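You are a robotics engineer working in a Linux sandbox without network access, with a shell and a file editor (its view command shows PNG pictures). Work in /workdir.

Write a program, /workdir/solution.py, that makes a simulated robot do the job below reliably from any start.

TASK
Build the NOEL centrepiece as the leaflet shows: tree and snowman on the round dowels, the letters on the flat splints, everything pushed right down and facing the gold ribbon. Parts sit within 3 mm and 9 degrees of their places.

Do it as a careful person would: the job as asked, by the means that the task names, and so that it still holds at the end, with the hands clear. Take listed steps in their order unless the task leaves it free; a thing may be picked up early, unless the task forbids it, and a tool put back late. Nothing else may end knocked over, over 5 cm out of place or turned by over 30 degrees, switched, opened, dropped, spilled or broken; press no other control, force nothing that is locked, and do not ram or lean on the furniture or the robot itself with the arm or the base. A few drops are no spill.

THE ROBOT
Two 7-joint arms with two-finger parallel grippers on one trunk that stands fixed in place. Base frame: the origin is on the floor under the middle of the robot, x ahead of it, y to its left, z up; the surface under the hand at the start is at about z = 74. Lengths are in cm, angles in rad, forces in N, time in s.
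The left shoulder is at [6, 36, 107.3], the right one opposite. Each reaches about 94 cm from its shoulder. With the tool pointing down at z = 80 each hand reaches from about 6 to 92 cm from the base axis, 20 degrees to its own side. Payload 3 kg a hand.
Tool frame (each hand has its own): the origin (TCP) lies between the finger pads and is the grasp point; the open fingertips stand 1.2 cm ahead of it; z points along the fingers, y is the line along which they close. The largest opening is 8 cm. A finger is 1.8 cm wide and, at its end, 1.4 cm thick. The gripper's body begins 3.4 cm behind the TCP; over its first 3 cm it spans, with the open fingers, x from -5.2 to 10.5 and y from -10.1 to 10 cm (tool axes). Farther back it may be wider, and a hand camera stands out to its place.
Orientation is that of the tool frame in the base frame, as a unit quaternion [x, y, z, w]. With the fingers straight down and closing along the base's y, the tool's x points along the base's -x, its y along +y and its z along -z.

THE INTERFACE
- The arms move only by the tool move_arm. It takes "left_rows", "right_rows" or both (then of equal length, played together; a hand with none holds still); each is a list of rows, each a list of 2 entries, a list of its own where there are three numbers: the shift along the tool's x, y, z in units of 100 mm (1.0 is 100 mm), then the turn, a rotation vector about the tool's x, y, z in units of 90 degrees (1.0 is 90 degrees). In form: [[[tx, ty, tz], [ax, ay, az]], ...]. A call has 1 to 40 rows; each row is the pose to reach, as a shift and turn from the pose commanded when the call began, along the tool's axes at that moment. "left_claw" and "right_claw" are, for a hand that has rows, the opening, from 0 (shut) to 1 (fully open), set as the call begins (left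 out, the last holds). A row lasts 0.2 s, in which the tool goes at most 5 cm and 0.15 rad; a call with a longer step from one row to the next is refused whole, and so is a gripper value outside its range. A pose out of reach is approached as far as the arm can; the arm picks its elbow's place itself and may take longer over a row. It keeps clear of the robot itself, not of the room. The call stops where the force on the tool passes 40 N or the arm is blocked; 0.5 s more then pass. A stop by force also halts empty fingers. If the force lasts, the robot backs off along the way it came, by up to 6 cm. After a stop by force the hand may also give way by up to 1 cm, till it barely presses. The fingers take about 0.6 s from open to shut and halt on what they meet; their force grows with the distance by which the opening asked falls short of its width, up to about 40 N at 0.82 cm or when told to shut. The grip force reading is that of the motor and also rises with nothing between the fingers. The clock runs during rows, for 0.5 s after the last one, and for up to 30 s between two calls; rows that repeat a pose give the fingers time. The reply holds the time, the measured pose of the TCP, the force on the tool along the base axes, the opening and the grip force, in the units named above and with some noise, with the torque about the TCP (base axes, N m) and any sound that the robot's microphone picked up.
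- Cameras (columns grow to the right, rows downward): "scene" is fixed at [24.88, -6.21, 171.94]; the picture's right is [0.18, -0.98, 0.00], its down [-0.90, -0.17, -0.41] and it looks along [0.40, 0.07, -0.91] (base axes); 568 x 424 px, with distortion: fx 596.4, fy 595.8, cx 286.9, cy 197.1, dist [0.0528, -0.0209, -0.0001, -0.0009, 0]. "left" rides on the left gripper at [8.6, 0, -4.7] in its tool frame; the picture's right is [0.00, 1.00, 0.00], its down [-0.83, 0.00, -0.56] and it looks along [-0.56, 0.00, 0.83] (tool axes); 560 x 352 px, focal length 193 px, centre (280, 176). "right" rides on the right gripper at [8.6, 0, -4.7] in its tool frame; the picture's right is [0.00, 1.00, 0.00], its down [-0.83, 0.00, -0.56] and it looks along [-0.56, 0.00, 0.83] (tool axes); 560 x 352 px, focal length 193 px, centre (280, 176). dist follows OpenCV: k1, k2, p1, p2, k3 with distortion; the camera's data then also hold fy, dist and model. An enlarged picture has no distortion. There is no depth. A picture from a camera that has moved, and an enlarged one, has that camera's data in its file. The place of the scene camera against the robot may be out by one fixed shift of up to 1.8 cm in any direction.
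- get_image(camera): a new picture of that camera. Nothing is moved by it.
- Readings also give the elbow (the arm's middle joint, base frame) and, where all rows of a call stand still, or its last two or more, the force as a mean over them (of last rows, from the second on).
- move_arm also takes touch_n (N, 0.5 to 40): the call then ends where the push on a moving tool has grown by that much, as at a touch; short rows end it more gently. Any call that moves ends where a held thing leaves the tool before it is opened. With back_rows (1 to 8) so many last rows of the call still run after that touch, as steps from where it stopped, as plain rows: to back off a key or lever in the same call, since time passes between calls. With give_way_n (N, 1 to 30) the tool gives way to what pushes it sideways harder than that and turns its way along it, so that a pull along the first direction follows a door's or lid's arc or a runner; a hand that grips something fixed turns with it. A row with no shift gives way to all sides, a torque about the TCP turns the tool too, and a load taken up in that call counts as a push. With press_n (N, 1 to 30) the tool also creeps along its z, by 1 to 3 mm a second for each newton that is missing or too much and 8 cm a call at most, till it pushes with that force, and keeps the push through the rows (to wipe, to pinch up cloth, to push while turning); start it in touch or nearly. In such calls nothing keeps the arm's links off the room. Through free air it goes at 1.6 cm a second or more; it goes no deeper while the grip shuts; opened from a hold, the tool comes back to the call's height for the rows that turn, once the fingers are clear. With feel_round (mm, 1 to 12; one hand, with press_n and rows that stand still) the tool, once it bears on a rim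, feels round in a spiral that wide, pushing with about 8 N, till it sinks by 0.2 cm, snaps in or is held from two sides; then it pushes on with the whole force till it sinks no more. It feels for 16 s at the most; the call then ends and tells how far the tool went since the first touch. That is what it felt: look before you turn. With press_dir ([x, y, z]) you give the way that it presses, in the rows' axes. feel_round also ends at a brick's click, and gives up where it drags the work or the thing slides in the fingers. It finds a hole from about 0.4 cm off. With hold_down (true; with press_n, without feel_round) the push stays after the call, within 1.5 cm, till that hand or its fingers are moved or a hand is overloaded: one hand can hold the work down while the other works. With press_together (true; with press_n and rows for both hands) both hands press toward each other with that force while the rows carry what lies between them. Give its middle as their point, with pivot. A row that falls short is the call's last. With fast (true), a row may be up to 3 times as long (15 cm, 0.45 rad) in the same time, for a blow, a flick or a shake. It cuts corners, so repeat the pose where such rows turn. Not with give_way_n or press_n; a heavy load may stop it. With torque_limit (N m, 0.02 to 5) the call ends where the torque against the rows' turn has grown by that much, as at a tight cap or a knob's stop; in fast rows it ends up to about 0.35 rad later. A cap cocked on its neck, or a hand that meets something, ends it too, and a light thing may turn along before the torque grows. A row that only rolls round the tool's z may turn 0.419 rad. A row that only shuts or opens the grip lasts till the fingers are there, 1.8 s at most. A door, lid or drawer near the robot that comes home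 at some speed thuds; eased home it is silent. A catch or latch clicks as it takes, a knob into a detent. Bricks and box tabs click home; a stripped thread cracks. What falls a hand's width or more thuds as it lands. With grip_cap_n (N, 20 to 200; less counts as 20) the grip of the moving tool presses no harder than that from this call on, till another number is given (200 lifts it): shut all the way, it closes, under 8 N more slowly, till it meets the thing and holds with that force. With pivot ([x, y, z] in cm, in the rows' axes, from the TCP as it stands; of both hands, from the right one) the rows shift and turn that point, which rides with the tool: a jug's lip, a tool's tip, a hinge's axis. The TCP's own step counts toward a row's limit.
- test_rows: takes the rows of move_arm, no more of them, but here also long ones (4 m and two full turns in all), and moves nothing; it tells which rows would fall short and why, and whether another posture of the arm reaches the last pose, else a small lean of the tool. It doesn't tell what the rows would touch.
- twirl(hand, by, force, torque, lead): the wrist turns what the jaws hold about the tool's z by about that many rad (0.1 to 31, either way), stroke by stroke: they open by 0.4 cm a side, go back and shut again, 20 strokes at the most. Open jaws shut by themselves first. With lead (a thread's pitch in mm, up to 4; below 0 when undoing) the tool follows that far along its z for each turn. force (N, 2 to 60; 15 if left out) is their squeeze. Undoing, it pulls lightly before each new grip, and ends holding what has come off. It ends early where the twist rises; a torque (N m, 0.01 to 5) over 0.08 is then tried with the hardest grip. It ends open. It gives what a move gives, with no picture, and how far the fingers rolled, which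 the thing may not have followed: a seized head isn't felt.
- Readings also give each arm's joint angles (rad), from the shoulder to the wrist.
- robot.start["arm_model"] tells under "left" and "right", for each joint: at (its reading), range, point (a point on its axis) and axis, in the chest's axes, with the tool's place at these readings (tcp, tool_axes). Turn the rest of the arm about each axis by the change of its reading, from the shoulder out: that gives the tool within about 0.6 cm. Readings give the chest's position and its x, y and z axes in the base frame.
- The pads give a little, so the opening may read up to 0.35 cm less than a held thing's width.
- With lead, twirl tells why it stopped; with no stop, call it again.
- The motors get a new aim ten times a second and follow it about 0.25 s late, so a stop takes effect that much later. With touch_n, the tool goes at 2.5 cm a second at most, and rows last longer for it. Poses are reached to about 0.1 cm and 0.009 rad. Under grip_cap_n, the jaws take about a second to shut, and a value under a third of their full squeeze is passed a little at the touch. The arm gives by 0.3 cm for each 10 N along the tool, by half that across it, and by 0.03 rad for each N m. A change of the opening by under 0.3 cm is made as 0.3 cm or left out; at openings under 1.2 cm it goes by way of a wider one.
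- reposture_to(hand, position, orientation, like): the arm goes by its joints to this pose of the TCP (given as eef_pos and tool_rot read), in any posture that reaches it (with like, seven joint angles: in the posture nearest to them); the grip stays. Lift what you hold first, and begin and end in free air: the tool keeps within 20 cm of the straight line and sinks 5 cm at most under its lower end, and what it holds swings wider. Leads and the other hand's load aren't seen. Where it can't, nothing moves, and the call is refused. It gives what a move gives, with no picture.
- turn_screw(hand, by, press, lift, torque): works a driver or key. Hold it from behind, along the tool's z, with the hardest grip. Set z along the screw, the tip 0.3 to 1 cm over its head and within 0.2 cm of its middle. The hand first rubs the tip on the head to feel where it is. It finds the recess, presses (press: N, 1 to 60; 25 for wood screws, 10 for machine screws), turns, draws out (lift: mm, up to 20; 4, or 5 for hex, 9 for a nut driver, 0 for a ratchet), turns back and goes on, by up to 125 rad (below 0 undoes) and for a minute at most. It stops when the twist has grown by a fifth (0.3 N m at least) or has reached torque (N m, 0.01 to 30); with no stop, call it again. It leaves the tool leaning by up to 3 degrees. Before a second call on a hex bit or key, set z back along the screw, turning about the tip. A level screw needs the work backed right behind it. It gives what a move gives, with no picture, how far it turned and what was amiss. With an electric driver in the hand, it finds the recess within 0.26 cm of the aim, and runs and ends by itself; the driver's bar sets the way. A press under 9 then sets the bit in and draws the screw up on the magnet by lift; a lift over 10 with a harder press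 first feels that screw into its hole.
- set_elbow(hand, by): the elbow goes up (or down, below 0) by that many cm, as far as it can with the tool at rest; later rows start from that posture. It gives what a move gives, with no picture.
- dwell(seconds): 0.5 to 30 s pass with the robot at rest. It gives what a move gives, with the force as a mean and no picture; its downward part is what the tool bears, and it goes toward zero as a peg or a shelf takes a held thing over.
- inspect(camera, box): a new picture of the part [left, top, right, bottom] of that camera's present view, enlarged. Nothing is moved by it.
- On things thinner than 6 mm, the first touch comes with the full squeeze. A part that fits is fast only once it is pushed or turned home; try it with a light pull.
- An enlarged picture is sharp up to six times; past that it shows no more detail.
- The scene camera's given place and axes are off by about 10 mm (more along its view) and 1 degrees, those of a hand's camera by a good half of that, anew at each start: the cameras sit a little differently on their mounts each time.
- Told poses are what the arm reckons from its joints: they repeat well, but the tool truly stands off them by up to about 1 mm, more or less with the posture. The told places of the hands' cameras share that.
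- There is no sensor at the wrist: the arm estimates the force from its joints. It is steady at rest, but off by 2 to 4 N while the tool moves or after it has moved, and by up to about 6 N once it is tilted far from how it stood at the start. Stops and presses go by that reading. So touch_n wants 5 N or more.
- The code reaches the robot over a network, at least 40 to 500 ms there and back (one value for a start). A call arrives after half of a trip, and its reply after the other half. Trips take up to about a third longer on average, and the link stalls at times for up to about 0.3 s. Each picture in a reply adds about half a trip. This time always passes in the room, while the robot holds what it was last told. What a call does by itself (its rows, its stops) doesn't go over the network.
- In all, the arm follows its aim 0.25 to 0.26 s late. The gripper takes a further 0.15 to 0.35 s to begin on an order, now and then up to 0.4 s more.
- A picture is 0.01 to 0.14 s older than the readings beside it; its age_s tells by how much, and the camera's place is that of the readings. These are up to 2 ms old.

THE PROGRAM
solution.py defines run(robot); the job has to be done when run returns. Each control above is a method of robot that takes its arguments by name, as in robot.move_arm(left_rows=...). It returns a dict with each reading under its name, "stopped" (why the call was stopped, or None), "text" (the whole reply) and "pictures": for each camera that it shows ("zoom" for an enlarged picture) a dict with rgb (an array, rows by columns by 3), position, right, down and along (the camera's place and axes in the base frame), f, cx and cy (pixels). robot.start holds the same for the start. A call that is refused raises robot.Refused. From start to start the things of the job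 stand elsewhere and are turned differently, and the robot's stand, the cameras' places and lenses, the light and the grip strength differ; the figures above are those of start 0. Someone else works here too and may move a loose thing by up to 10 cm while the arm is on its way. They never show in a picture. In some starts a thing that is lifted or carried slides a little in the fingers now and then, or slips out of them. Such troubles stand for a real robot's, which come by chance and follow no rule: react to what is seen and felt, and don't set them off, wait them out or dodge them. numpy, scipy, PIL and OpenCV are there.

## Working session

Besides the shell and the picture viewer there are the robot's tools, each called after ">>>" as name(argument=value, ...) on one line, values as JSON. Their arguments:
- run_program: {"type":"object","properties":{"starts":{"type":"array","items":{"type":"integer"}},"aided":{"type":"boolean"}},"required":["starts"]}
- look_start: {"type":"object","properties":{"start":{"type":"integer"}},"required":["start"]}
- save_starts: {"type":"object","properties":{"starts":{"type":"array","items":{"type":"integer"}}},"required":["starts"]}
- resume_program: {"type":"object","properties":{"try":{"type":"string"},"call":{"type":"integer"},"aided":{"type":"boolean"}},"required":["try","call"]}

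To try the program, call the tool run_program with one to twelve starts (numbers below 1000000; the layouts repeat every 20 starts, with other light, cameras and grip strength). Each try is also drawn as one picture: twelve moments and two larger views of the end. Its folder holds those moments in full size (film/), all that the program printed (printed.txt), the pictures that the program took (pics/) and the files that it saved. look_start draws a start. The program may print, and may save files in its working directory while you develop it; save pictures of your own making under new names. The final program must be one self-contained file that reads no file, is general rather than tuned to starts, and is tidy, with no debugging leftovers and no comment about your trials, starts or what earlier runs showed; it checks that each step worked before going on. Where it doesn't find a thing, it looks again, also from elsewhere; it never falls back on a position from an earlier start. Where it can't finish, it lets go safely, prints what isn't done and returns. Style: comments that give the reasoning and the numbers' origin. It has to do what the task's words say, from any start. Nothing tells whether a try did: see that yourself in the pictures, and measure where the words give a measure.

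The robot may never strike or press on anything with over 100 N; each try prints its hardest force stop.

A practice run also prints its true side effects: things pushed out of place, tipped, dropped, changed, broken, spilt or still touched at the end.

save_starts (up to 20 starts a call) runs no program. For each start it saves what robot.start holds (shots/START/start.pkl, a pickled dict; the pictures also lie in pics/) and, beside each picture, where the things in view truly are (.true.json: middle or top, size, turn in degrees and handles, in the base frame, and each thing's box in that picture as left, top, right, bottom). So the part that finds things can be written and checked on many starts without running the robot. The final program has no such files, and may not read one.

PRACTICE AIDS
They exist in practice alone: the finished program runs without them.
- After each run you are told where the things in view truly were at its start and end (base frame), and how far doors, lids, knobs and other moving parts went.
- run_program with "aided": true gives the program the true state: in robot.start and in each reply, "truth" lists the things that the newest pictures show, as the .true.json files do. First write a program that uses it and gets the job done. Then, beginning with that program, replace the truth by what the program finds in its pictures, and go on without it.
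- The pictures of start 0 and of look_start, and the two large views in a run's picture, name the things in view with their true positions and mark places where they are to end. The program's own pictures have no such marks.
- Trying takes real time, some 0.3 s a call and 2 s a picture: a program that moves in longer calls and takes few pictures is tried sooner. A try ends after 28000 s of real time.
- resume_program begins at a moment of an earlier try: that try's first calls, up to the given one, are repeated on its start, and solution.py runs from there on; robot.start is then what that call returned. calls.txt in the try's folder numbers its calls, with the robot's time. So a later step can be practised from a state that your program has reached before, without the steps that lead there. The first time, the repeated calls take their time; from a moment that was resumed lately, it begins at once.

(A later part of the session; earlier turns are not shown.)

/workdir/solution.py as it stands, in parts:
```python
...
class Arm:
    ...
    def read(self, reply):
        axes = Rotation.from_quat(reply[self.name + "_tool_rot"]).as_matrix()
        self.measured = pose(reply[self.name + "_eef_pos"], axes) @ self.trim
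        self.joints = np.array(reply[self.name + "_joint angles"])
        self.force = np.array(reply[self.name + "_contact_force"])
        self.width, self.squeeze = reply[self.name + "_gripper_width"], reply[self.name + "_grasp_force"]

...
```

```bash
cd /workdir/dev; cat src/b_shape.py src/b_yparts.py src/c_view.py
```

```text
# ---------------------------------------------------------------- shapes

# Each paint is a box in log(red / green), log(blue / green) and brightness (the plinth's top is 1).
PAINTS = {
    "red": ((0.6, -0.5, 0.08), (9, 0.6, 9)),
    "green": ((-9, -9, 0.08), (-0.4, -0.2, 9)),
    "gold": ((0.0, -9, 0.12), (0.6, -0.5, 9)),
    "orange": ((0.35, -9, 0.3), (1.2, -0.2, 9)),
    "wood": ((0.05, -0.9, 0.12), (0.5, -0.15, 9)),
    "cream": ((0.0, -0.4, 0.4), (0.2, -0.08, 9)),
    "white": ((-0.12, -0.2, 0.35), (0.14, 0.12, 9)),
    "black": ((-0.12, -0.2, 0), (0.25, 0.12, 0.36)),
    "dark": ((-9, -9, 0), (9, 9, 0.55)),
}
PAINT_BOXES = np.array(list(PAINTS.values()), np.float32)


def box(low, high):
    return np.array(list(itertools.product(*zip(low, high))), float)


def lathe(profile, facets=32):
    """Corner points of a solid turned about z, from its (radius, height) pairs."""
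    angles = np.arange(facets) * 2 * np.pi / facets
    return np.array([(r * np.cos(a), r * np.sin(a), z) for r, z in profile for a in angles])


def prism(outline, thickness):
    """Corner points of a plate that faces -x, from its outline as a reader sees it (right, up)."""
    return np.array([(x, -u, z) for u, z in outline for x in (-thickness / 2, thickness / 2)])


class Convex:
    def __init__(self, corners, paint=None):
        self.hull, self.paint = ConvexHull(corners), paint
        self.corners = self.hull.points[self.hull.vertices]
        planes = np.unique(self.hull.equations.round(5), axis=0)
        self.normals, self.offsets = planes[:, :3], planes[:, 3]
        self.middle = self.corners.mean(0)
        self.radius = np.linalg.norm(corners - self.middle, axis=1).max()

    def distance(self, points):
        """How far points lie outside, below 0 for those inside; a little short round corners."""
        return (points @ self.normals.T + self.offsets).max(-1)

    def hides(self, eye, points):
        """Which points have this piece between themselves and the eye."""
        rays = points - eye
        hidden = np.sum(np.cross(rays, self.middle - eye) ** 2, 1) < self.radius ** 2 * np.sum(rays ** 2, 1)
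        if hidden.any():
            slope = rays[hidden] @ self.normals.T + 1e-12
            crossing = -(self.normals @ eye + self.offsets) / slope
            enter = np.where(slope < 0, crossing, 0).max(1, initial=0)
            hidden[hidden] = enter < np.where(slope > 0, crossing, 1).min(1, initial=1)
        return hidden

    def edges(self, spacing):
        """Rows of (point, tangent, one face's normal, the other's, length) along the edges."""
        hull, rows = self.hull, []
        for face, corner in np.argwhere(hull.neighbors > np.arange(len(hull.neighbors))[:, None]):
            first, second = hull.equations[[face, hull.neighbors[face, corner]], :3]
            if first @ second < 0.99999:
                a, b = hull.points[np.delete(hull.simplices[face], corner)]
                length = np.linalg.norm(b - a)
                count = max(round(length / spacing), 1)
                rows += [(*(a + s * (b - a)), *((b - a) / length), *first, *second, length / count)
                         for s in (np.arange(count) + 0.5) / count]
        return np.array(rows)

    def skin(self, spacing):
        """Points all over the surface."""
        points = [self.corners]
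        for a, b, c in self.hull.points[self.hull.simplices]:
            count = int(np.ceil(max(np.linalg.norm([b - a, c - a, c - b], axis=1)) / spacing * 1.5))
            steps = np.array([(i, j) for i in range(count + 1) for j in range(count + 1 - i)]) / count
            points.append(a + steps @ (b - a, c - a))
        points = np.vstack(points)
        return points[np.unique(np.round(points / spacing * 1.3), axis=0, return_index=True)[1]]


class Shape:
    """A union of painted convex pieces, with sample points on the edges that a camera can see.
    Marks are painted circles on it: (paint, middle, normal, radius). Bands are painted round its
    z axis: (paint, radius, low, high)."""

    def __init__(self, pieces, marks=(), bands=(), spacing=0.2):
        self.paint, self.marks = pieces[0][0], marks
        self.pieces = [Convex(corners, paint) for paint, corners in pieces]
        self.corners = np.vstack([piece.corners for piece in self.pieces])
        self.middle = (self.corners.min(0) + self.corners.max(0)) / 2
        self.radius = np.linalg.norm(self.corners - self.middle, axis=1).max()
        self.skin = np.vstack([piece.skin(2 * spacing) for piece in self.pieces])
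        self.core = np.vstack([(piece.corners + piece.middle) / 2 for piece in self.pieces if piece.paint == self.paint])
        rows, paints = [], []
        for (paint, _), piece in zip(pieces, self.pieces):
            edges = piece.edges(spacing)
            # An edge that lies on an earlier piece is there already, or is none. Nor is there
            # one where a later piece carries on from either face.
            for other in self.pieces[:len(rows)]:
                edges = edges[other.distance(edges[:, :3]) > 1e-3]
            for other in self.pieces[len(rows) + 1:]:
                for a, b in ((6, 9), (9, 6)):
                    probe = edges[:, :3] + 0.02 * edges[:, a:a + 3] - 0.005 * edges[:, b:b + 3]
                    edges = edges[other.distance(probe) > 0]
            rows.append(np.c_[edges, edges[:, 6:9] + edges[:, 9:12], np.zeros(len(edges))])
            paints += [paint] * len(edges)
        for paint, middle, normal, radius in (mark for mark in marks if mark[3] > 0.15):  # a smaller one is all blur
            for out in lathe([(1, 0)], 12) @ turn(swing(EZ, normal)).T:
                rows.append([[*(middle + radius * out), *np.cross(normal, out), *normal, *normal, 0.2, *out, 1]])
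                paints.append(paint)
        for paint, radius, *heights in bands:
            for (z, way), out in itertools.product(zip(heights, (-EZ, EZ)), lathe([(1, 0)])):
                rows.append([[*(radius * out + EZ * z), *np.cross(EZ, out), *out, *out, 0.4, *way, 1]])
                paints.append(paint)
        rows = np.vstack(rows)
        self.points, self.tangents, self.first, self.second = np.split(rows[:, :12], 4, 1)
        self.lengths, self.outward, self.marked = rows[:, 12], rows[:, 13:16], rows[:, 16] > 0
        self.paints = np.array([list(PAINTS).index(paint) for paint in paints])
        self.sharp = np.sum(self.first * self.second, 1) < np.cos(0.6)
        # Sight is tested just off the surface; a hole's rim lies under its chamfer.
        self.lifted = self.points + np.where(self.marked[:, None], 0.2, 0.015) * (self.first + self.second) / 2

    def set_on(self, spot, axes):
        """The pose with these axes that has its middle over a spot and its lowest corner level with it."""
        return pose(spot - (*(axes @ self.middle)[:2], (self.corners @ axes[2]).min()), axes)

    def distance(self, points):
        return np.min([piece.distance(points) for piece in self.pieces], 0)

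    def holds(self, points):
        """Whether any of the points lies well inside: a quarter of the way to a piece's middle."""
        return any(piece.distance(points).min() < piece.distance(piece.middle) / 4 for piece in self.pieces)

    def hides(self, eye, points):
        return np.any([piece.hides(eye, points) for piece in self.pieces], 0)

    def visible(self, eye):
        """The samples that show as edges from the eye, and which of them are creases, not outline."""
        rays = eye - self.points
        rays /= np.linalg.norm(rays, axis=1)[:, None]
        first, second = np.sum(rays * self.first, 1), np.sum(rays * self.second, 1)
        crease = (first > 0.1) & (second > 0.1) & self.sharp
        shown = np.where(self.marked, first > 0.4, crease | (first * second < 0))
        index = np.flatnonzero(shown & (np.abs(np.sum(rays * self.tangents, 1)) < 0.93))
        index = index[~self.hides(eye, self.lifted[index])]
        return index, crease[index]
# ---------------------------------------------------------------- the kit
# Sizes are as measured in close pictures of the kit. A part's frame lies in the middle of its foot, on
# its hole or slot, z up; in its place its axes are the plinth's, so its front faces -x.


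def bar(left, right, low, high):
    return [(left, low), (right, low), (right, high), (left, high)]


def letter_shape(outlines):
    return Shape([("red", prism(outline, 2.0)) for outline in outlines], [("dark", EZ * 0.05, -EZ, 0.18)])


def letter_o():
    corner = [(1.15 + 1.4 * np.cos(a), 1.7 + 1.4 * np.sin(a)) for a in np.radians((0, 30, 60, 90))]
    quarters = list(itertools.product((-1, 1), repeat=2))
    sides = [[(s * u, 3.1 + t * v) for u, v in [*corner, (1.05, 3.1)] for t in (-1, 1)] for s in (-1, 1)]
    ends = [bar(-1.15, 1.15, 0, 1.5), bar(-1.15, 1.15, 4.7, 6.2)]
    fillets = [[(s * u, 3.1 + t * v) for u, v in ((1.05, 1.6), (0.6, 1.6), (1.05, 1.15))] for s, t in quarters]
    return letter_shape(sides + ends + fillets)


def tier_shape(radius, top):
    return Shape([("green", lathe([(radius, 0), (radius, 0.72), (top, 1.93)]))],
                 [("dark", EZ * 1.83, EZ, 0.32), ("dark", EZ * 0.1, -EZ, 0.32)])


def star_shape():
    tips = [((1.9, 0.85)[k % 2] * np.sin(k * np.pi / 5), 2.6 + (1.9, 0.85)[k % 2] * np.cos(k * np.pi / 5))
            for k in range(10)]
    points = [prism([(0, 2.6), tips[k - 1], tips[k], tips[k + 1]], 1.0) for k in range(0, 10, 2)]
    foot = [lathe([(1.0, 0), (1.0, 0.18), (0.7, 0.35)], 24), lathe([(0.55, 0.2), (0.55, 1.5), (0.3, 2.0)], 24)]
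    return Shape([("gold", piece) for piece in points + foot])


def ball_shape(radius, height, beads, extras=()):
    """A ball with its middle at a height, cut flat at both ends and bored through; beads are
    (paint, bearing, elevation, radius)."""
    angles = np.linspace(-1, 1, 11) * np.arcsin(height / radius)
    marks = [("dark", EZ * (height + s * (height - 0.04)), s * EZ, 0.38) for s in (1, -1)]
    for paint, bearing, elevation, size in beads:
        out = turn(EZ * bearing) @ (-np.cos(elevation), 0, np.sin(elevation))
        marks.append((paint, EZ * height + out * (radius + 0.03), out, size))
    return Shape([("white", lathe([(radius * np.cos(a), height + radius * np.sin(a)) for a in angles], 24)), *extras],
                 marks)


DOWEL = Shape([("wood", lathe([(0.135, 0), (0.3, 0.35), (0.3, 10.55), (0.135, 10.9)], 16))])
SPLINT = Shape([("wood", np.vstack([box((-0.15, -0.4, 0.25), (0.15, 0.4, 2.95)),
                                    box((-0.063, -0.24, 0), (0.063, 0.24, 3.2))]))], spacing=0.1)
TIERS = [tier_shape(*radii) for radii in ((2.8, 1.7), (2.3, 1.2), (1.8, 0.7), (1.3, 0.6))]
STAR = star_shape()
BODY = ball_shape(2.5, 2.25, [("red", 0, elevation, 0.2) for elevation in (0.45, 0.09, -0.25)])
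FACE = ((0.38, 0.29, 0.17), (0.17, -0.37, 0.1), (0.48, -0.3, 0.1))  # its one half: an eye, and two beads of the mouth
HEAD = ball_shape(1.95, 1.75, [("dark", side * bearing, *rest) for bearing, *rest in FACE for side in (-1, 1)],
                  [("orange", lathe([(0.27, 1.8), (0.05, 2.92)], 12) @ turn(EY * -np.pi / 2).T + EZ * 1.75)])
HAT = Shape([("black", lathe([(1.7, 0), (1.7, 0.24)])), ("red", lathe([(1.11, 0.24), (1.11, 0.73)])),
             ("black", lathe([(1.11, 0.73), (1.11, 2.1)]))], bands=[("red", 1.11, 0.25, 0.73)])
# The N's slot is under its left leg, the others' in their middles.
LETTER_N = letter_shape([bar(-0.75, 0.75, 0, 6.2), bar(2.85, 4.35, 0, 6.2),
                         [(-0.75, 6.2), (0.75, 6.2), (4.35, 0), (2.85, 0)]])
LETTER_O = letter_o()
LETTER_E = letter_shape([bar(-2.25, -0.65, 0, 6.2), bar(-0.65, 2.25, 0, 1.5), bar(-0.65, 1.75, 2.4, 3.8),
                         bar(-0.65, 2.25, 4.7, 6.2)])
LETTER_L = letter_shape([bar(-2.2, -0.6, 0, 6.2), bar(-0.6, 2.2, 0, 1.5)])

DOWEL_RACK = Shape([("wood", box((-1.3, -3.3, 0), (1.3, 3.3, 2.4)))])
SPLINT_RACK = Shape([("wood", box((-1.3, -5.2, 0), (1.3, 5.2, 1.4)))])
# The leaflet leans back on its props; its frame lies under the middle of its lower edge.
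LEAFLET = Shape([("cream", np.array([(x, y, z) for x, z in ((0, 0.4), (15.3, 26.9), (19.3, 0), (0.7, 0))
                                     for y in (-21, 21)]))], spacing=0.8)
# ---------------------------------------------------------------- pictures


class View:
    """A hand camera's picture with the camera's pose."""

    def __init__(self, data, arm):
        told = pose(data["position"], np.array([data["right"], data["down"], data["along"]]).T)
        self.tool = squared(told @ inverse(MOUNT))
        self.camera = self.tool @ arm.mount
        self.f, self.middle = data["f"], np.array([data["cx"], data["cy"]])
        self.rgb = data["rgb"]
        self.height, self.width = self.rgb.shape[:2]
        self.opening, self.load, self.gains = arm.width, arm.load, arm.gains
        self.maps = {}  # of one paint at a time, as they are big

    def project(self, points):
        seen = (np.asarray(points) - self.camera[:3, 3]) @ self.camera[:3, :3]
        return self.f * seen[..., :2] / np.maximum(seen[..., 2:], 0.5) + self.middle

    def scale(self, points):
        """Pixels per cm at points."""
        return self.f / np.maximum((points - self.camera[:3, 3]) @ self.camera[:3, 2], 0.5)

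    def inside(self, pixels, border=1):
        return ((pixels >= border) & (pixels <= (self.width - 1 - border, self.height - 1 - border))).all(-1)

    def cut(self, pixels, margin):
        """The part of this view round some pixels, and its corner in the whole."""
        low, high = (np.clip(bound, 0, (self.width - 1, self.height - 1)).astype(int)
                     for bound in (pixels.min(0) - margin, pixels.max(0) + margin))
        part = copy.copy(self)
        part.rgb, part.middle = self.rgb[low[1]:high[1] + 1, low[0]:high[0] + 1], self.middle - low
        part.height, part.width = part.rgb.shape[:2]
        return part, low

    def colours(self, blur):
        """The picture with the plinth's white as (1, 1, 1), blurred by that many pixels."""
        return cv2.GaussianBlur(cv2.transform(np.float32(self.rgb), np.diag(self.gains)), (0, 0), max(blur, 0.7))

    def paint_maps(self, paint):
        """Where the paint shows, and where its edges run for each of eight directions of their
        normals. These are smeared by 3 pixels, about a cell of the search."""
        if paint not in self.maps:
            colours = self.colours(1)
            painted = likeness(colours, list(PAINTS).index(paint))
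            dx, dy = (cv2.Sobel(colours, -1, *order, scale=0.25) for order in ((1, 0), (0, 1)))
            xx, xy, yy = (dx * dx).sum(2), (dx * dy).sum(2), (dy * dy).sum(2)
            contrast = np.sqrt(xx + yy) / (colours.max(2) + 0.15)
            strength = contrast / (contrast + 0.06) * (contrast > 0.025) * cv2.dilate(painted, np.ones((5, 5)))
            direction = np.arctan2(2 * xy, xx - yy)  # twice the normal's angle
            edges = (strength * np.maximum(np.cos(direction - k * np.pi / 4), 0) ** 2 for k in range(8))
            edges = [cv2.blur(cv2.dilate(np.uint8(255 * edge), np.ones((5, 5))), (7, 7)) for edge in edges]
            self.maps = {paint: (np.uint8(255 * painted), np.array(edges))}
        return self.maps[paint]

    def nearest(self, points):
        """Row and column indexes of the pixels that show the points."""
        pixels = (self.project(points) + 0.5).astype(np.int32)
        return np.clip(pixels[..., 1], 0, self.height - 1), np.clip(pixels[..., 0], 0, self.width - 1)


def sample(image, pixels):
    """Bilinear lookup of an array of pixel places."""
    flat = np.asarray(pixels, np.float32).reshape(-1, 2)
    padded = np.pad(flat, ((0, -len(flat) % 1024), (0, 0))).reshape(-1, 1024, 2)
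    values = cv2.remap(image, padded, None, cv2.INTER_LINEAR, borderMode=cv2.BORDER_REPLICATE)
    return values.reshape(-1, *image.shape[2:])[:len(flat)].reshape(*pixels.shape[:-1], *image.shape[2:])


def stitch(quarters):
    """One picture from four. Each has its own exposure, so they are evened out at the seams."""
    def beside(left, right):
        ratio = np.median((right[:, 0].sum(1) + 1) / (left[:, -1].sum(1) + 1)) ** 0.5
        return np.hstack([left * ratio, right / ratio]).astype(np.float32)

    upper, lower = (beside(*pair).swapaxes(0, 1) for pair in np.float32(quarters).reshape(2, 2, *quarters[0].shape))
    whole = beside(upper, lower).swapaxes(0, 1)
    return np.ascontiguousarray(whole.clip(0, 255).round(), np.uint8)


def likeness(colours, paints):
    """From 0 to 1, how well colours fit paints (indexes into PAINTS)."""
    logs = np.log(colours + 0.03)
    traits = np.stack([logs[..., 0] - logs[..., 1], logs[..., 2] - logs[..., 1], colours.max(-1)], -1)
    margin = np.minimum(traits - PAINT_BOXES[paints, 0], PAINT_BOXES[paints, 1] - traits)
    return np.clip(1 + margin / np.float32((0.15, 0.15, 0.1)), 0, 1).prod(-1)


# ---------------------------------------------------------------- fitting a shape to pictures


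def outline(shape, placed, view, others=()):
    """The edge samples of a shape that a view shows: their indexes, which are creases, their
    places, pixels and outward normals in the picture. Others are (shape, pose) pairs that may hide it."""
    eye = view.camera[:3, 3]
    index, crease = shape.visible(apply(np.linalg.inv(placed), eye))
    points = apply(placed, shape.points[index])
    pixels = view.project(points)
    keep = view.inside(pixels, 4)
    middle = apply(placed, shape.middle) - eye
    for other, where in others:
        apart = np.linalg.norm(np.cross(unit(middle), apply(where, other.middle) - eye))
        if apart < shape.radius + other.radius:
            back = inverse(where)
            keep &= ~other.hides(apply(back, eye), apply(back @ placed, shape.lifted[index]))
    index, crease, points, pixels = index[keep], crease[keep], points[keep], pixels[keep]
    along = view.project(points + 0.01 * shape.tangents[index] @ placed[:3, :3].T) - pixels
    normals = along[:, ::-1] * (1, -1) / np.maximum(np.linalg.norm(along, axis=1), 1e-9)[:, None]
    out = view.project(points + 0.01 * shape.outward[index] @ placed[:3, :3].T) - pixels
    return index, crease, points, pixels, normals * np.where(np.sum(out * normals, 1) < 0, -1, 1)[:, None]


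def find_edges(view, pixels, normals, paints, crease, reach):
    """For each sample, the offset in pixels to the best edge within reach (pixels) along its
    normal that has the sample's paint on its inner side, and how sure that edge is (0 to 1)."""
    step = max(reach / 8, 0.75)
    count = max(int(np.ceil(reach / step)), 3)
    lines = pixels[:, None] + normals[:, None] * step * np.arange(-count - 4, count + 5)[:, None]
    aside = (normals[:, ::-1] * (1, -1))[:, None] * 1.5 * step
    part, corner = view.cut(pixels, (count + 9) * step)
    strips = sample(part.colours(0.8 * step), np.stack([lines - aside, lines, lines + aside]) - corner)
    colours = strips.mean(0)
    fits = likeness(colours, paints[:, None])
    slope = np.linalg.norm(colours[:, 4:-2] - colours[:, 2:-4], axis=2)
    before, peak, after = slope[:, :-2], slope[:, 1:-1], slope[:, 2:]
    inner, outer = np.maximum(fits[:, :-8], fits[:, 2:-6]), fits[:, 8:]
    grain = 1.3 * np.percentile(np.linalg.norm(strips[0] - strips[2], axis=2), 25)  # along an edge, little else changes
    contrast = np.maximum(peak - grain, 0) / (colours[:, 4:-4].max(2) + 0.15)
    sure = np.clip((contrast - 0.005) / 0.035, 0, 1) * inner * ((peak >= before) & (peak > after))
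    sure *= np.where(crease[:, None], outer, 1)
    places = np.arange(-count, count + 1)
    merit = sure * np.minimum(contrast, 0.3) ** 0.5 * np.where(crease[:, None], 1, 1 - 0.6 * outer)
    best = np.argmax(merit * np.exp(-(places / count) ** 2), 1)
    before, peak, after, sure = (a[np.arange(len(best)), best] for a in (before, peak, after, sure))
    fraction = np.clip(0.5 * (after - before) / np.maximum(2 * peak - before - after, 1e-6), -0.5, 0.5)
    return (places[best] + fraction) * step, sure


def squashed(view, factor):
    """Foam in the grip shows scaled along the closing line: that map of space."""
    return view.tool @ np.diag([1, factor, 1, 1]) @ inverse(view.tool)


def fit(shape, guess, views, others=(), reaches=(0.4, 0.25, 0.12, 0.08), spread=(1, 1, 1, 0.5, 0.5, 0.5),
        axes=np.eye(3), pivot=None, squash=(1, 1e-4), slack=0.06):
    """Moves a shape from a guessed pose until its edges lie on those in the views, searching
    within each of the reaches (cm) in turn. The guess is trusted to the spread: shifts of the pivot
    along, and turns about, the axes. Squash is the guess and spread of a held part's scaling.
    Each view may be out of place by the slack, as the arm's error changes with its posture.
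    Returns the pose, the share of the edges that were found (0 to 1), and their length in cm."""
    pivot = shape.middle if pivot is None else pivot
    spread = np.r_[spread, squash[1], [slack] * 3 * len(views)]
    basis = linalg.block_diag(axes, axes, np.eye(len(spread) - 6)) * spread
    total, placed = np.zeros(len(spread)), guess  # the total is in spreads
    for reach in (*reaches, None):
        rows, misses, weights, found, seen = [], [], [], 0, 0
        centre, changes = apply(placed, pivot), basis @ total
        for view, column in zip(views, itertools.count(7, 3)):
            warp = pose(changes[column:column + 3]) @ squashed(view, squash[0] + changes[6])
            index, crease, points, pixels, normals = outline(shape, warp @ placed, view, [*others, *in_the_way(view, shape)])
            if len(index) < 4:
                continue
            scale = view.scale(points)
            offsets, sure = find_edges(view, pixels, normals, shape.paints[index], crease,
                                       (reach or 0.08) * np.median(scale))
            # The direction in space in which a sample has to move to cross its edge fastest.
            across = np.c_[normals, -np.sum(normals * (pixels - view.middle), 1) / view.f] @ view.camera[:3, :3].T
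            pulled, closing, plain = across @ warp[:3, :3], view.tool[:3, 1], apply(placed, shape.points[index])
            rows.append(np.zeros((len(index), len(spread))))
            rows[-1][:, :6] = np.c_[pulled, np.cross(plain - centre, pulled)]
            rows[-1][:, 6] = (across @ closing) * ((plain - view.tool[:3, 3]) @ closing)
            rows[-1][:, column:column + 3] = across
            misses.append(offsets / scale)
            lengths = shape.lengths[index] * np.where(crease, 0.5, 1)
            # An edge is good to 0.2 mm and half a pixel; each cm of it counts as one measurement.
            noise = np.hypot(0.02, 0.5 / scale)
            weights.append(np.c_[sure * lengths / noise ** 2, np.hypot(1.5 * noise, 0.3 * (reach or 0))])
            found += np.sum(sure * lengths * np.exp(-(misses[-1] / noise / 2.2) ** 2))
            seen += lengths.sum()
        if not rows:
            return guess, 0, 0
        if reach is None:
            return squared(placed), found / seen, seen
        rows, misses, (weights, widths) = np.vstack(rows) @ basis, np.concatenate(misses), np.vstack(weights).T
        step = np.zeros(len(spread))
        for widening in (3, 2, 1.3, 1, 1):
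            robust = weights / (1 + ((misses - rows @ step) / (widening * widths)) ** 2) ** 2
            step = np.linalg.solve(rows.T * robust @ rows + np.eye(len(step)), rows.T * robust @ misses - total)
        total += step
        change = basis @ step
        placed = pose(centre + change[:3], turn(change[3:6])) @ pose(-centre) @ placed
```

```bash
cd /workdir/dev; cat src/c_wsearch.py src/c_xplinth.py; cat build.sh; python3 -m pyflakes --version; python3 -m pycodestyle --version; awk 'length>120' src/*.py | wc -l;  awk 'length>130' src/*.py | wc -l
```

```text
# ---------------------------------------------------------------- searching for a shape

SPOT_BLUR = 0.15  # about what a bead may be out by


def best_views(views, point, count=5):
    """The views that show a point largest."""
    return sorted((v for v in views if v.inside(v.project(point), 15) and v.scale(point) < v.f / 6),
                  key=lambda v: -v.scale(point))[:count]


def turns_about_z(axes, count, span=2 * np.pi):
    return [turn(EZ * span * k / count) @ axes for k in range(count)]


def spiral(count):
    """Directions spread evenly from straight up to straight down, a golden angle apart."""
    heights, bearings = np.linspace(1, -1, count), 2.4 * np.arange(count)
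    return np.c_[np.sqrt(1 - heights ** 2)[:, None] * np.c_[np.cos(bearings), np.sin(bearings)], heights]


def resting_sides(shape):
    """The normals of those sides of a shape's hull that have its weight over them."""
    hull, weight = Convex(shape.corners), shape.skin.mean(0)
    feet = weight - hull.normals * (hull.normals @ weight + hull.offsets)[:, None]
    return hull.normals[hull.distance(feet) < 1e-3]


def stances_on(downs, shape, symmetry):
    """The axes of a shape with any of these directions down, in turns that move its ends by 7 mm."""
    kept, stances = [], []
    for down in downs:
        if all(axes @ down @ other < 0.98 for other in kept for axes in turns_about_z(np.eye(3), symmetry)):
            kept.append(down)
            count = 1 if symmetry > 2 and abs(down[2]) > 0.99 else round(9 * shape.radius)
            stances += turns_about_z(turn(swing(down, -EZ)), count)
    return stances


def painted_cells(paint, cells, views, cell, known):
    """Those ground cells near which most views agree that something of this paint stands, besides the known things."""
    standing = np.zeros(len(cells), bool)
    for height in (0.3, 1.0, 2.0):
        points, votes, seeing = cells + EZ * height, 0, 0
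        for view in views:
            sees = view.inside(view.project(points))
            votes = votes + sees * view.paint_maps(paint)[0][view.nearest(points)] / 255
            seeing = seeing + sees
        index = np.flatnonzero((votes > 0.55 * seeing) & (votes > 1.2))
        for shape, placed in known:
            if shape.paint == paint:
                index = index[shape.distance(apply(inverse(placed), points[index])) > 0.25]
        standing[index] = True
    near = KDTree(cells[standing]).query(cells, distance_upper_bound=5 * cell)[0] if standing.any() else np.inf
    return cells[np.isfinite(near) & np.ones(len(cells), bool)]


def search(shape, stances, cells, views, count=6, tile=6.0):
    """The poses, among the stances (axes) set down on the cells, whose outlines lie best on
    edges of the shape's paint. Within a tile the outline is taken to be the same."""
    found = []
    tiles = np.unique(cells[:, :2] // tile, axis=0, return_inverse=True)[1].ravel()
    for group in (cells[tiles == k] for k in np.unique(tiles)):
        centre = group.mean(0)
        chosen = best_views(views, centre + EZ)
        for axes in stances if len(chosen) > 1 else ():
            placed = shape.set_on(centre, axes)
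            body = apply(placed, 0.8 * shape.skin[::max(len(shape.skin) // 12, 1)] + 0.2 * shape.middle)
            scores = []
            for view in chosen:
                index, _, points, _, normals = outline(shape, placed, view)
                keep = np.flatnonzero(shape.paints[index] == list(PAINTS).index(shape.paint))
                if len(keep) > 10:
                    keep = keep[np.linspace(0, len(keep) - 1, 48).astype(int)]
                    painted, edges = view.paint_maps(shape.paint)
                    directions = np.round(np.arctan2(normals[keep, 1], normals[keep, 0]) * 8 / np.pi).astype(int) % 8
                    shifts = (group - centre)[:, None]
                    scores.append(edges[(directions, *view.nearest(points[keep] + shifts))].mean(1)
                                  * (0.3 + painted[view.nearest(body + shifts)].mean(1) / 255))
            if len(scores) > 1:
                score = np.sum(scores, 0) / (len(scores) + 0.3)
                found.append((score.max(), shifted(placed, group[score.argmax()] - centre)))
    kept = []
    for _, placed in sorted(found, key=lambda entry: -entry[0]):
        if all(np.linalg.norm(apply(placed, shape.middle) - apply(other, shape.middle)) > 0.8
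               or gap(placed, other)[1] > 0.7 for other in kept):
            kept.append(placed)
            if len(kept) == count:
                break
    return kept


def spots_in(view, shape, scale):
    """For the paints of a shape's marks, how much of a spot each pixel is, blurred by SPOT_BLUR. A spot is
    what a closing fills: the dark ground beside an outline is too wide for that."""
    colours = view.colours(0.04 * scale)
    kernel = np.ones((2 * int(1.5 * scale * max(mark[3] for mark in shape.marks)) + 1,) * 2, np.uint8)
    filled = cv2.morphologyEx(colours, cv2.MORPH_CLOSE, kernel)
    contrast = np.clip((filled - colours).max(2) / (filled.max(2) + 0.1) / 0.3 - 0.3, 0, 1)
    return {paint: cv2.GaussianBlur(likeness(colours, list(PAINTS).index(paint)) * (1 if paint == "orange" else contrast),
                                    (0, 0), SPOT_BLUR * scale) for paint in ("dark", "red", "orange")}


def best_turn(shape, placed, views, others, threaded):
    """A ball's outline says nothing of its turn, and most letters look the same upside down. Of the turns
    that keep the outline, this is the one that puts bores, slots, beads and nose on spots of their paints and sizes."""
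    if shape.paint == "white":
        # Steps of 0.09 rad: upside down, the body has its buttons less than 0.2 rad from where they belong.
        # Each turn has its twin upside down, with the same bore and nose, so that only the beads decide.
        pivot, spins = shape.pieces[0].middle, np.array(turns_about_z(turn(EZ * yaw_of(placed)), 72))
        choices = np.vstack([turn(swing(EZ, up)) @ spins for up in ([EZ] if threaded else spiral(1600)[:800])])
        choices = choices if threaded else np.vstack([choices, choices @ turn(EX * np.pi)])
        # Lying on its face it shows no beads: then it is taken to lie as it was laid.
        expected = 0.02 * (np.abs(choices[:, 2, 2]) < 0.99) * (choices[:, :, 2] @ placed[:3, 2])
    else:
        pivot, expected = shape.middle, 0
        choices = placed[:3, :3] @ [flip for flip in map(turn, (0 * EX, *np.pi * np.eye(3)))
                                    if shape.distance((shape.corners - pivot) @ flip + pivot).max() < 0.1]
    marks = [*shape.marks, ("orange", HEAD.pieces[1].middle, -EX, 0.3)] if shape is HEAD else shape.marks
    centre, ups = apply(placed, pivot), choices[:, 2, 2]
    score = len(views) * (expected + 0.1 * (ups > 0.995) + 0.08 * (ups < -0.995))  # most often it stands
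    for view in views:
        scale, eye = view.scale(centre), view.camera[:3, 3]
        front = centre + shape.radius * unit(eye - centre)
        if any(other.hides(apply(inverse(where), eye), apply(inverse(where), front[None]))[0] for other, where in others):
            continue
        view = view.cut(view.project(centre[None]), 6 * scale)[0]
        free = np.ones((view.height, view.width), np.uint8)  # a finger's edge would pass for a dark spot
        for finger, where in in_the_way(view, shape):
            cv2.fillConvexPoly(free, cv2.convexHull(np.int32(view.project(apply(where, finger.corners)))), 0)
        free, shown = cv2.distanceTransform(free, cv2.DIST_L2, 3) > 0.5 * scale, spots_in(view, shape, scale)
        for paint, middle, normal, radius in marks:
            points = centre + choices @ (middle - pivot)
            facing = np.sum(choices @ normal * (eye - points), 1) / np.linalg.norm(eye - centre)
            # The blur dims a small spot, and a slot is faint, dark red in red. The nose stands out from the ball.
            strength = 0.2 if shape.paint == "red" else radius ** 2 / (radius ** 2 + 1.5 * SPOT_BLUR ** 2)
            pixels, due = view.nearest(points), strength * (facing > (-0.3 if paint == "orange" else 0.33))
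            score = score + free[pixels] * due * (2 * shown[paint][pixels] - due)  # what it takes off the squared error
    return pose(centre, choices[score.argmax()]) @ pose(-pivot)
# ---------------------------------------------------------------- the plinth and the cameras' mounts

# The plinth's frame lies in the middle of its top, x away from the gold ribbon, y to the left.
PLINTH_SIZE = (12.4, 25.6, 2.8)
PLINTH_TOP = 77.7  # a first guess: the table's 74, the board's 0.9 and the plinth's 2.8
HOLES = np.array([[2.5, 7.19, 0], [2.5, -7.19, 0],
                  [-3.69, 10.65, 0], [-3.69, 2.56, 0], [-3.69, -3.45, 0], [-3.69, -9.09, 0]])
BORES = HOLES - (0, 0, 0.12)  # a hole turns dark under its chamfer
BOARD_TOP, TABLE_TOP = -2.8, -3.7
PLINTH = Shape([("white", box((-6.2, -12.8, BOARD_TOP), (6.2, 12.8, 0)))], spacing=0.5)
# The board, with the brackets that hold the plinth's corners.
BOARD = Shape([("dark", box((-12, -38, TABLE_TOP - 3), (18, 38, BOARD_TOP)))]
              + [("wood", box((4.0 * s, 10.2 * t, BOARD_TOP), (7.2 * s, 13.8 * t, BOARD_TOP + 0.95)))
                 for s in (-1, 1) for t in (-1, 1)], spacing=1)


def guess_plinth(views):
    """The bright rectangle of the plinth's size that has darker ground on all four sides."""
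    cell, best = 0.4, (0, None)
    steps = np.arange(-45, 45, cell)
    grid = np.stack([*np.meshgrid(steps, steps, indexing="ij"), np.zeros((len(steps),) * 2)], -1)
    nx, ny, band = round(PLINTH_SIZE[0] / cell), round(PLINTH_SIZE[1] / cell), 4
    logs = [np.log(v.rgb.min(2).astype(np.float32) + 10) for v in views]
    for yaw in np.radians(np.arange(-88, 90, 4)):
        frame = pose((52, 0, PLINTH_TOP), turn(EZ * yaw))
        score = 0
        for view, image in zip(views, logs):
            pixels = view.project(apply(frame, grid))
            flat = sample(image, pixels)
            across, along = cv2.blur(flat, (ny - band, band)), cv2.blur(flat, (band, nx - band))
            # The strips outside lie 4 cm out, past the plinth's own white flanks.
            sides = [np.roll(strips, s * (n // 2 - band), axis) - np.roll(strips, s * (n // 2 + 2 * band), axis)
                     for strips, n, axis in ((across, nx, 0), (along, ny, 1)) for s in (1, -1)]
            even = np.sqrt(np.maximum(cv2.blur(flat ** 2, (ny - band, nx - band))
                                      - cv2.blur(flat, (ny - band, nx - band)) ** 2, 0))
            score = score + np.maximum(np.min(sides, 0) + 0.5 * np.mean(sides, 0) - 3 * even, 0) * view.inside(pixels)
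        i, j = np.unravel_index(np.argmax(score), score.shape)
        if score[i, j] > best[0]:
            best = score[i, j], pose(apply(frame, grid[i, j]), frame[:3, :3])
    return best[1]


def dark_spots(view, plinth):
    """The middles of the small dark spots on bright ground."""
    grey = view.rgb.astype(np.float32).mean(2)
    scale = view.scale(plinth[:3, 3])
    size = int(1.3 * scale) | 1
    ground = cv2.morphologyEx(cv2.GaussianBlur(grey, (0, 0), 1), cv2.MORPH_CLOSE, np.ones((size, size), np.uint8))
    ratio = grey / np.maximum(ground, 1)
    labels, _ = ndimage.label(ratio < 0.62)
    weight = np.clip((0.72 - ratio) / 0.2, 0, 1)
    spots = []
    for index, box in enumerate(ndimage.find_objects(labels), 1):
        wide = tuple(slice(max(s.start - 2, 0), s.stop + 2) for s in box)
        spot = labels[wide] == index
        if 0.04 < spot.sum() / scale ** 2 < 1.2:
            row, column = ndimage.center_of_mass(weight[wide] * ndimage.binary_dilation(spot, iterations=2))
            spots.append((column + wide[1].start, row + wide[0].start))
    return np.array(spots).reshape(-1, 2)


def hole_near(view, mouth):
    """The point, level with a hole's supposed mouth, where the view shows a hole within 4 mm of it; or None."""
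    bore, eye = mouth + BORES[0] - HOLES[0], view.camera[:3, 3]
    for spot in dark_spots(view, pose(mouth)):
        ray = view.camera[:3, :3] @ (*(spot - view.middle) / view.f, 1)
        off = eye + ray * (bore - eye)[2] / ray[2] - bore
        if np.linalg.norm(off) < 0.4:
            return mouth + off
    return None


def match_holes(view, plinth):
    """The pixels of the plinth's holes (NaN where none is seen) and how well they fit: the dark
    spots that match the pattern best when it is slid by up to 4 cm, turned and scaled a little."""
    spots, scale = dark_spots(view, plinth) @ (1, 1j), view.scale(plinth[:3, 3])
    expected = view.project(apply(plinth, BORES)) @ (1, 1j)
    near = [spots[abs(spots - e) < 4 * scale] for e in expected]
    best = 3.0, np.full(len(BORES), complex(np.nan, np.nan))
    for i, j in itertools.combinations(range(len(BORES)), 2):
        for a, b in itertools.product(near[i], near[j]):
            factor = (b - a) / (expected[j] - expected[i])
            if abs(factor - 1) < 0.2:
                distance = abs((a + factor * (expected - expected[i]))[:, None] - spots) / scale
                fit = np.clip(1 - (distance.min(1) / 0.8) ** 2, 0, 1)
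                if fit.sum() > best[0]:
                    best = fit.sum(), np.where(fit > 0, spots[distance.argmin(1)], complex(np.nan, np.nan))
    return np.c_[best[1].real, best[1].imag], best[0]


def calibrate(views, pixels, plinth):
    """The camera's true mount and the plinth's pose that best explain the holes in all views.
    Returns them with the typical miss in cm."""
    def unpack(x):
        return MOUNT @ pose(x[:3], turn(x[3:6])), pose(plinth[:3, 3] + x[6:9], turn(x[9:]) @ plinth[:3, :3])

    def misses(x):
        mount, frame = unpack(x)
        found = []
        for view, seen in zip(views, pixels):
            view.camera = view.tool @ mount
            found.append((view.project(apply(frame, BORES)) - seen) / view.scale(frame[:3, 3]))
        found = np.concatenate(found).ravel()
        return found[np.isfinite(found)]

    def residuals(x):
        # Spreads: 0.2 mm for a hole; the mount's stated error of 6 mm and 0.6 degrees; a level top.
        frame = unpack(x)[1]
        return np.r_[misses(x) / 0.02, x[:3] / (0.5, 0.5, 1.0), x[3:6] / 0.012, frame[:2, 2] / 0.003]

    x = least_squares(residuals, np.zeros(12), x_scale=[1, 1, 1, 0.05, 0.05, 0.05] * 2).x
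    x = least_squares(residuals, x, loss="soft_l1", x_scale=[1, 1, 1, 0.05, 0.05, 0.05] * 2).x
    return (*unpack(x), np.percentile(np.abs(misses(x)), 75))


def white_gains(views, plinth):
    """The factors that turn the plinth's top into (1, 1, 1), whatever the light and the camera."""
    points = apply(plinth, [(x, y, 0) for x in np.linspace(-2.5, 5, 6) for y in (-11, -9.5, -5, -3, -1, 1, 3, 5, 9.5, 11)])
    colours = np.vstack([sample(np.float32(view.rgb), view.project(points))[view.inside(view.project(points))]
                         for view in views])
    unclipped = colours[colours.max(1) < 250]
    colours = unclipped if len(unclipped) > 20 else colours
    return 1 / (np.median(colours / colours.mean(1)[:, None], 0) * np.median(colours.mean(1)))
#!/bin/bash
# build.sh [hook.py ...]: concatenates the sources (and dev hooks) into solution.py
cd /workdir/dev
python3 - "$@" <<'PY'
import sys,glob
parts=[open(f).read().strip('\n') for f in sorted(glob.glob('src/*.py'))+sys.argv[1:]]
open('/workdir/solution.py','w').write('\n\n\n'.join(parts)+'\n')
PY
python3 -m py_compile /workdir/solution.py
36
4
python3.13: No module named pyflakes
python3.13: No module named pycodestyle
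```

```bash
cd /workdir/dev; awk 'length>120 {print FILENAME":"FNR": "$0}' src/*.py; ./build.sh; python3 - <<'E'
import ast,re
src=open('/workdir/solution.py').read(); t=ast.parse(src)
names=set()
for n in ast.walk(t):
    if isinstance(n,(ast.FunctionDef,ast.ClassDef)): names.add(n.name)
    if isinstance(n,ast.Name) and isinstance(n.ctx,ast.Store): names.add(n.id)
    if isinstance(n,ast.Attribute) and isinstance(n.ctx,ast.Store): names.add(n.attr)
    if isinstance(n,ast.alias): names.add(n.asname or n.name)
    if isinstance(n,ast.arg): names.add(n.arg)
print([n for n in names if len(re.findall(r'\b'+n+r'\b',src))<2])
# unused locals
for f in ast.walk(t):
    if isinstance(f,ast.FunctionDef):
        st={n.id for n in ast.walk(f) if isinstance(n,ast.Name) and isinstance(n.ctx,ast.Store)}|{a.arg for a in f.args.args}
        ld={n.id for n in ast.walk(f) if isinstance(n,ast.Name) and isinstance(n.ctx,ast.Load)}
        u=st-ld-{'_','self'}
        if u: print(f.name,u)
E
./build.sh hook_log.py
```

```text
src/b_shape.py:93:         self.core = np.vstack([(piece.corners + piece.middle) / 2 for piece in self.pieces if piece.paint == self.paint])
src/c_view.py:161:             index, crease, points, pixels, normals = outline(shape, warp @ placed, view, [*others, *in_the_way(view, shape)])
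src/c_wsearch.py:100:     return {paint: cv2.GaussianBlur(likeness(colours, list(PAINTS).index(paint)) * (1 if paint == "orange" else contrast),
src/c_wsearch.py:125:         if any(other.hides(apply(inverse(where), eye), apply(inverse(where), front[None]))[0] for other, where in others):
src/c_xplinth.py:118:     points = apply(plinth, [(x, y, 0) for x in np.linspace(-2.5, 5, 6) for y in (-11, -9.5, -5, -3, -1, 1, 3, 5, 9.5, 11)])
src/e_bench.py:38:     return [grip._replace(tool=pose(point, turn(swing(EY, line))) @ grip.tool) for grip in any_way(np.zeros(3), (0,), *details)]
src/e_bench.py:85:         self.grips, self.spares = ([other for other in group if other is not grip] for group in (self.grips, self.spares))
src/e_bench.py:116:     holds = [grip for k, bearing in enumerate(ALL_ROUND) for cost, pitches, short in ((0, PITCHES, 0), (5, PITCHES[-2:], 0.8))
src/e_bench.py:164:                 any_way(EZ * 0.7, np.add.outer(ALONG, (0, 0.1, -0.1)).ravel(), 2.24, short=0.35) + any_way(EZ * 0.2, ACROSS, 2.0, cost=0.3),
src/e_bench.py:188:             or len(one.pieces) == 1 and any(piece.paint == one.paint and piece.distance(middle) < 0.05 for piece in other.pieces))
src/e_bench.py:279:                         and not any(np.linalg.norm(apply(placed, shape.middle) - place) < 1 for place in thing.mirages)):
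src/e_bench.py:300:                 if missing and not any(part.pose is not None and overlap((shape, guess), (shape, part.pose)) for part in sticks):
src/e_bench.py:311:                 fits = [self.fit(part, shifted(self.seat(part), EZ * z), chosen, spread=(0.2, 0.2, 0.3, 0.05, 0.05, 0.15))
src/e_bench.py:328:         missing = [thing for thing in self.things[1:] if thing.pose is None and (thing.stances or thing.last_place is not None)]
src/e_bench.py:335:             shares = ([entry for entry in share if entry] for share in itertools.product(*([*o, None] for o in options)))
src/e_bench.py:349:             return self.fit(thing, guess, views, reaches=(0.25, 0.15, 0.1), spread=(0.2, 0.2, 0.2, 0.1, 0.1, 0.1), slack=0.03)[:2]
src/e_bench.py:353:             twins = [closely(placed @ pose(shape.middle, turn(half)) @ pose(-shape.middle)) for half in np.pi * np.eye(3)]
src/e_bench.py:356:             placed = best_turn(shape, placed, views, self.solids(thing), np.hypot(*(placed - self.seat(thing))[:2, 3]) < 0.7)
src/e_bench.py:390:         return [text for text, wrong in (("not pushed down", abs(off[2]) > 0.3), ("off its place", np.hypot(*off[:2]) > 0.45),
src/e_bench.py:391:                                          ("turned", self.turned(part) > part.most_turn), ("leaning", tilt_of(part.pose) > 0.14)) if wrong]
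src/f_plan.py:42:         return max(self.around.rise(points, margin * TOUCH), self.around.rise(closed, 0), itself.rise(points, 0)) < -margin * GAP
src/f_plan.py:55:                 found += [Plan(cost + arm.strain(tool), arm, self.part, grip, opening, start, start, 0) for arm in self.arms]
src/f_plan.py:114:         return np.arccos(np.clip(-down[2], -1, 1)) + 0.9 * (self.part.shape is HEAD and abs(down[0]) < 0.4 * abs(down[1]))
src/f_plan.py:124:                 goals = [shifted(part.shape.set_on(spot, axes), EZ * -0.1 * (down[2] > -1))  # a facet lies inside the sphere
src/f_plan.py:167:         for shift, yaw, lean in itertools.product(np.mgrid[-1.2:1.3:0.6, -1.2:1.3:0.6, :1].reshape(3, -1).T, ALL_ROUND[::2],
src/f_plan.py:174:                 cost = np.linalg.norm((bearing.mean(0) - weight)[:2]) + 2 / len(bearing) + crowding(self.around, self.hand(tool, 0) + EZ * GAP)
src/f_plan.py:192:         tools = [tool_pose(points.mean(0), yaw, lean) for lean in (0 * EX, *lathe([(0.4, 0)], 4)) for yaw in ALL_ROUND[::3]]
src/f_plan.py:215:                 if not any(np.isfinite(tree.query(points, distance_upper_bound=berth + margin)[0]).any() for tree, points, berth in (
src/g_job.py:49:         """Puts a hand high and out to its side, where the other arm never needs the room. A load stays over the board."""
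src/g_job.py:151:         for (turned, back, height), side in itertools.product(((0, 14, 28), (0.5, 10, 22), (-0.5, 16, 34)), (None, *sides)):
src/g_job.py:252:             views = self.views_of(arm, around(apply(guess, part.shape.corners), 1.0), viewpoint(part.place(), yaw, 11, 13))
src/g_job.py:285:             load, hover = Load(part, plan.grip, inverse(plan.grip.tool)), shifted(release, EZ * (part.depth + 4 - plan.rise))
src/g_job.py:407:             meetings = [(tool, plan) for _, tool, plan in planner.meetings(giver, grip, held) if id(plan.grip) not in refused]
src/g_job.py:518:         goal = shifted(plan.goal, EZ * (plan.rise or -0.1) + (part.pose - plan.goal)[:3, 3] * (1, 1, 0)) @ inverse(arm.load.pose)
src/g_job.py:582:         goals += [(9, part.shape.set_on(spot, axes), 1.5) for spot in spots for axes in turns_about_z(DOWN @ held[:3, :3], 8)]
src/g_job.py:585:         for plan in by_cost(Plan(cost + more, arm, part, grip, 0, None, goal, rise) for cost, goal, more, rise in releases):
[]
```

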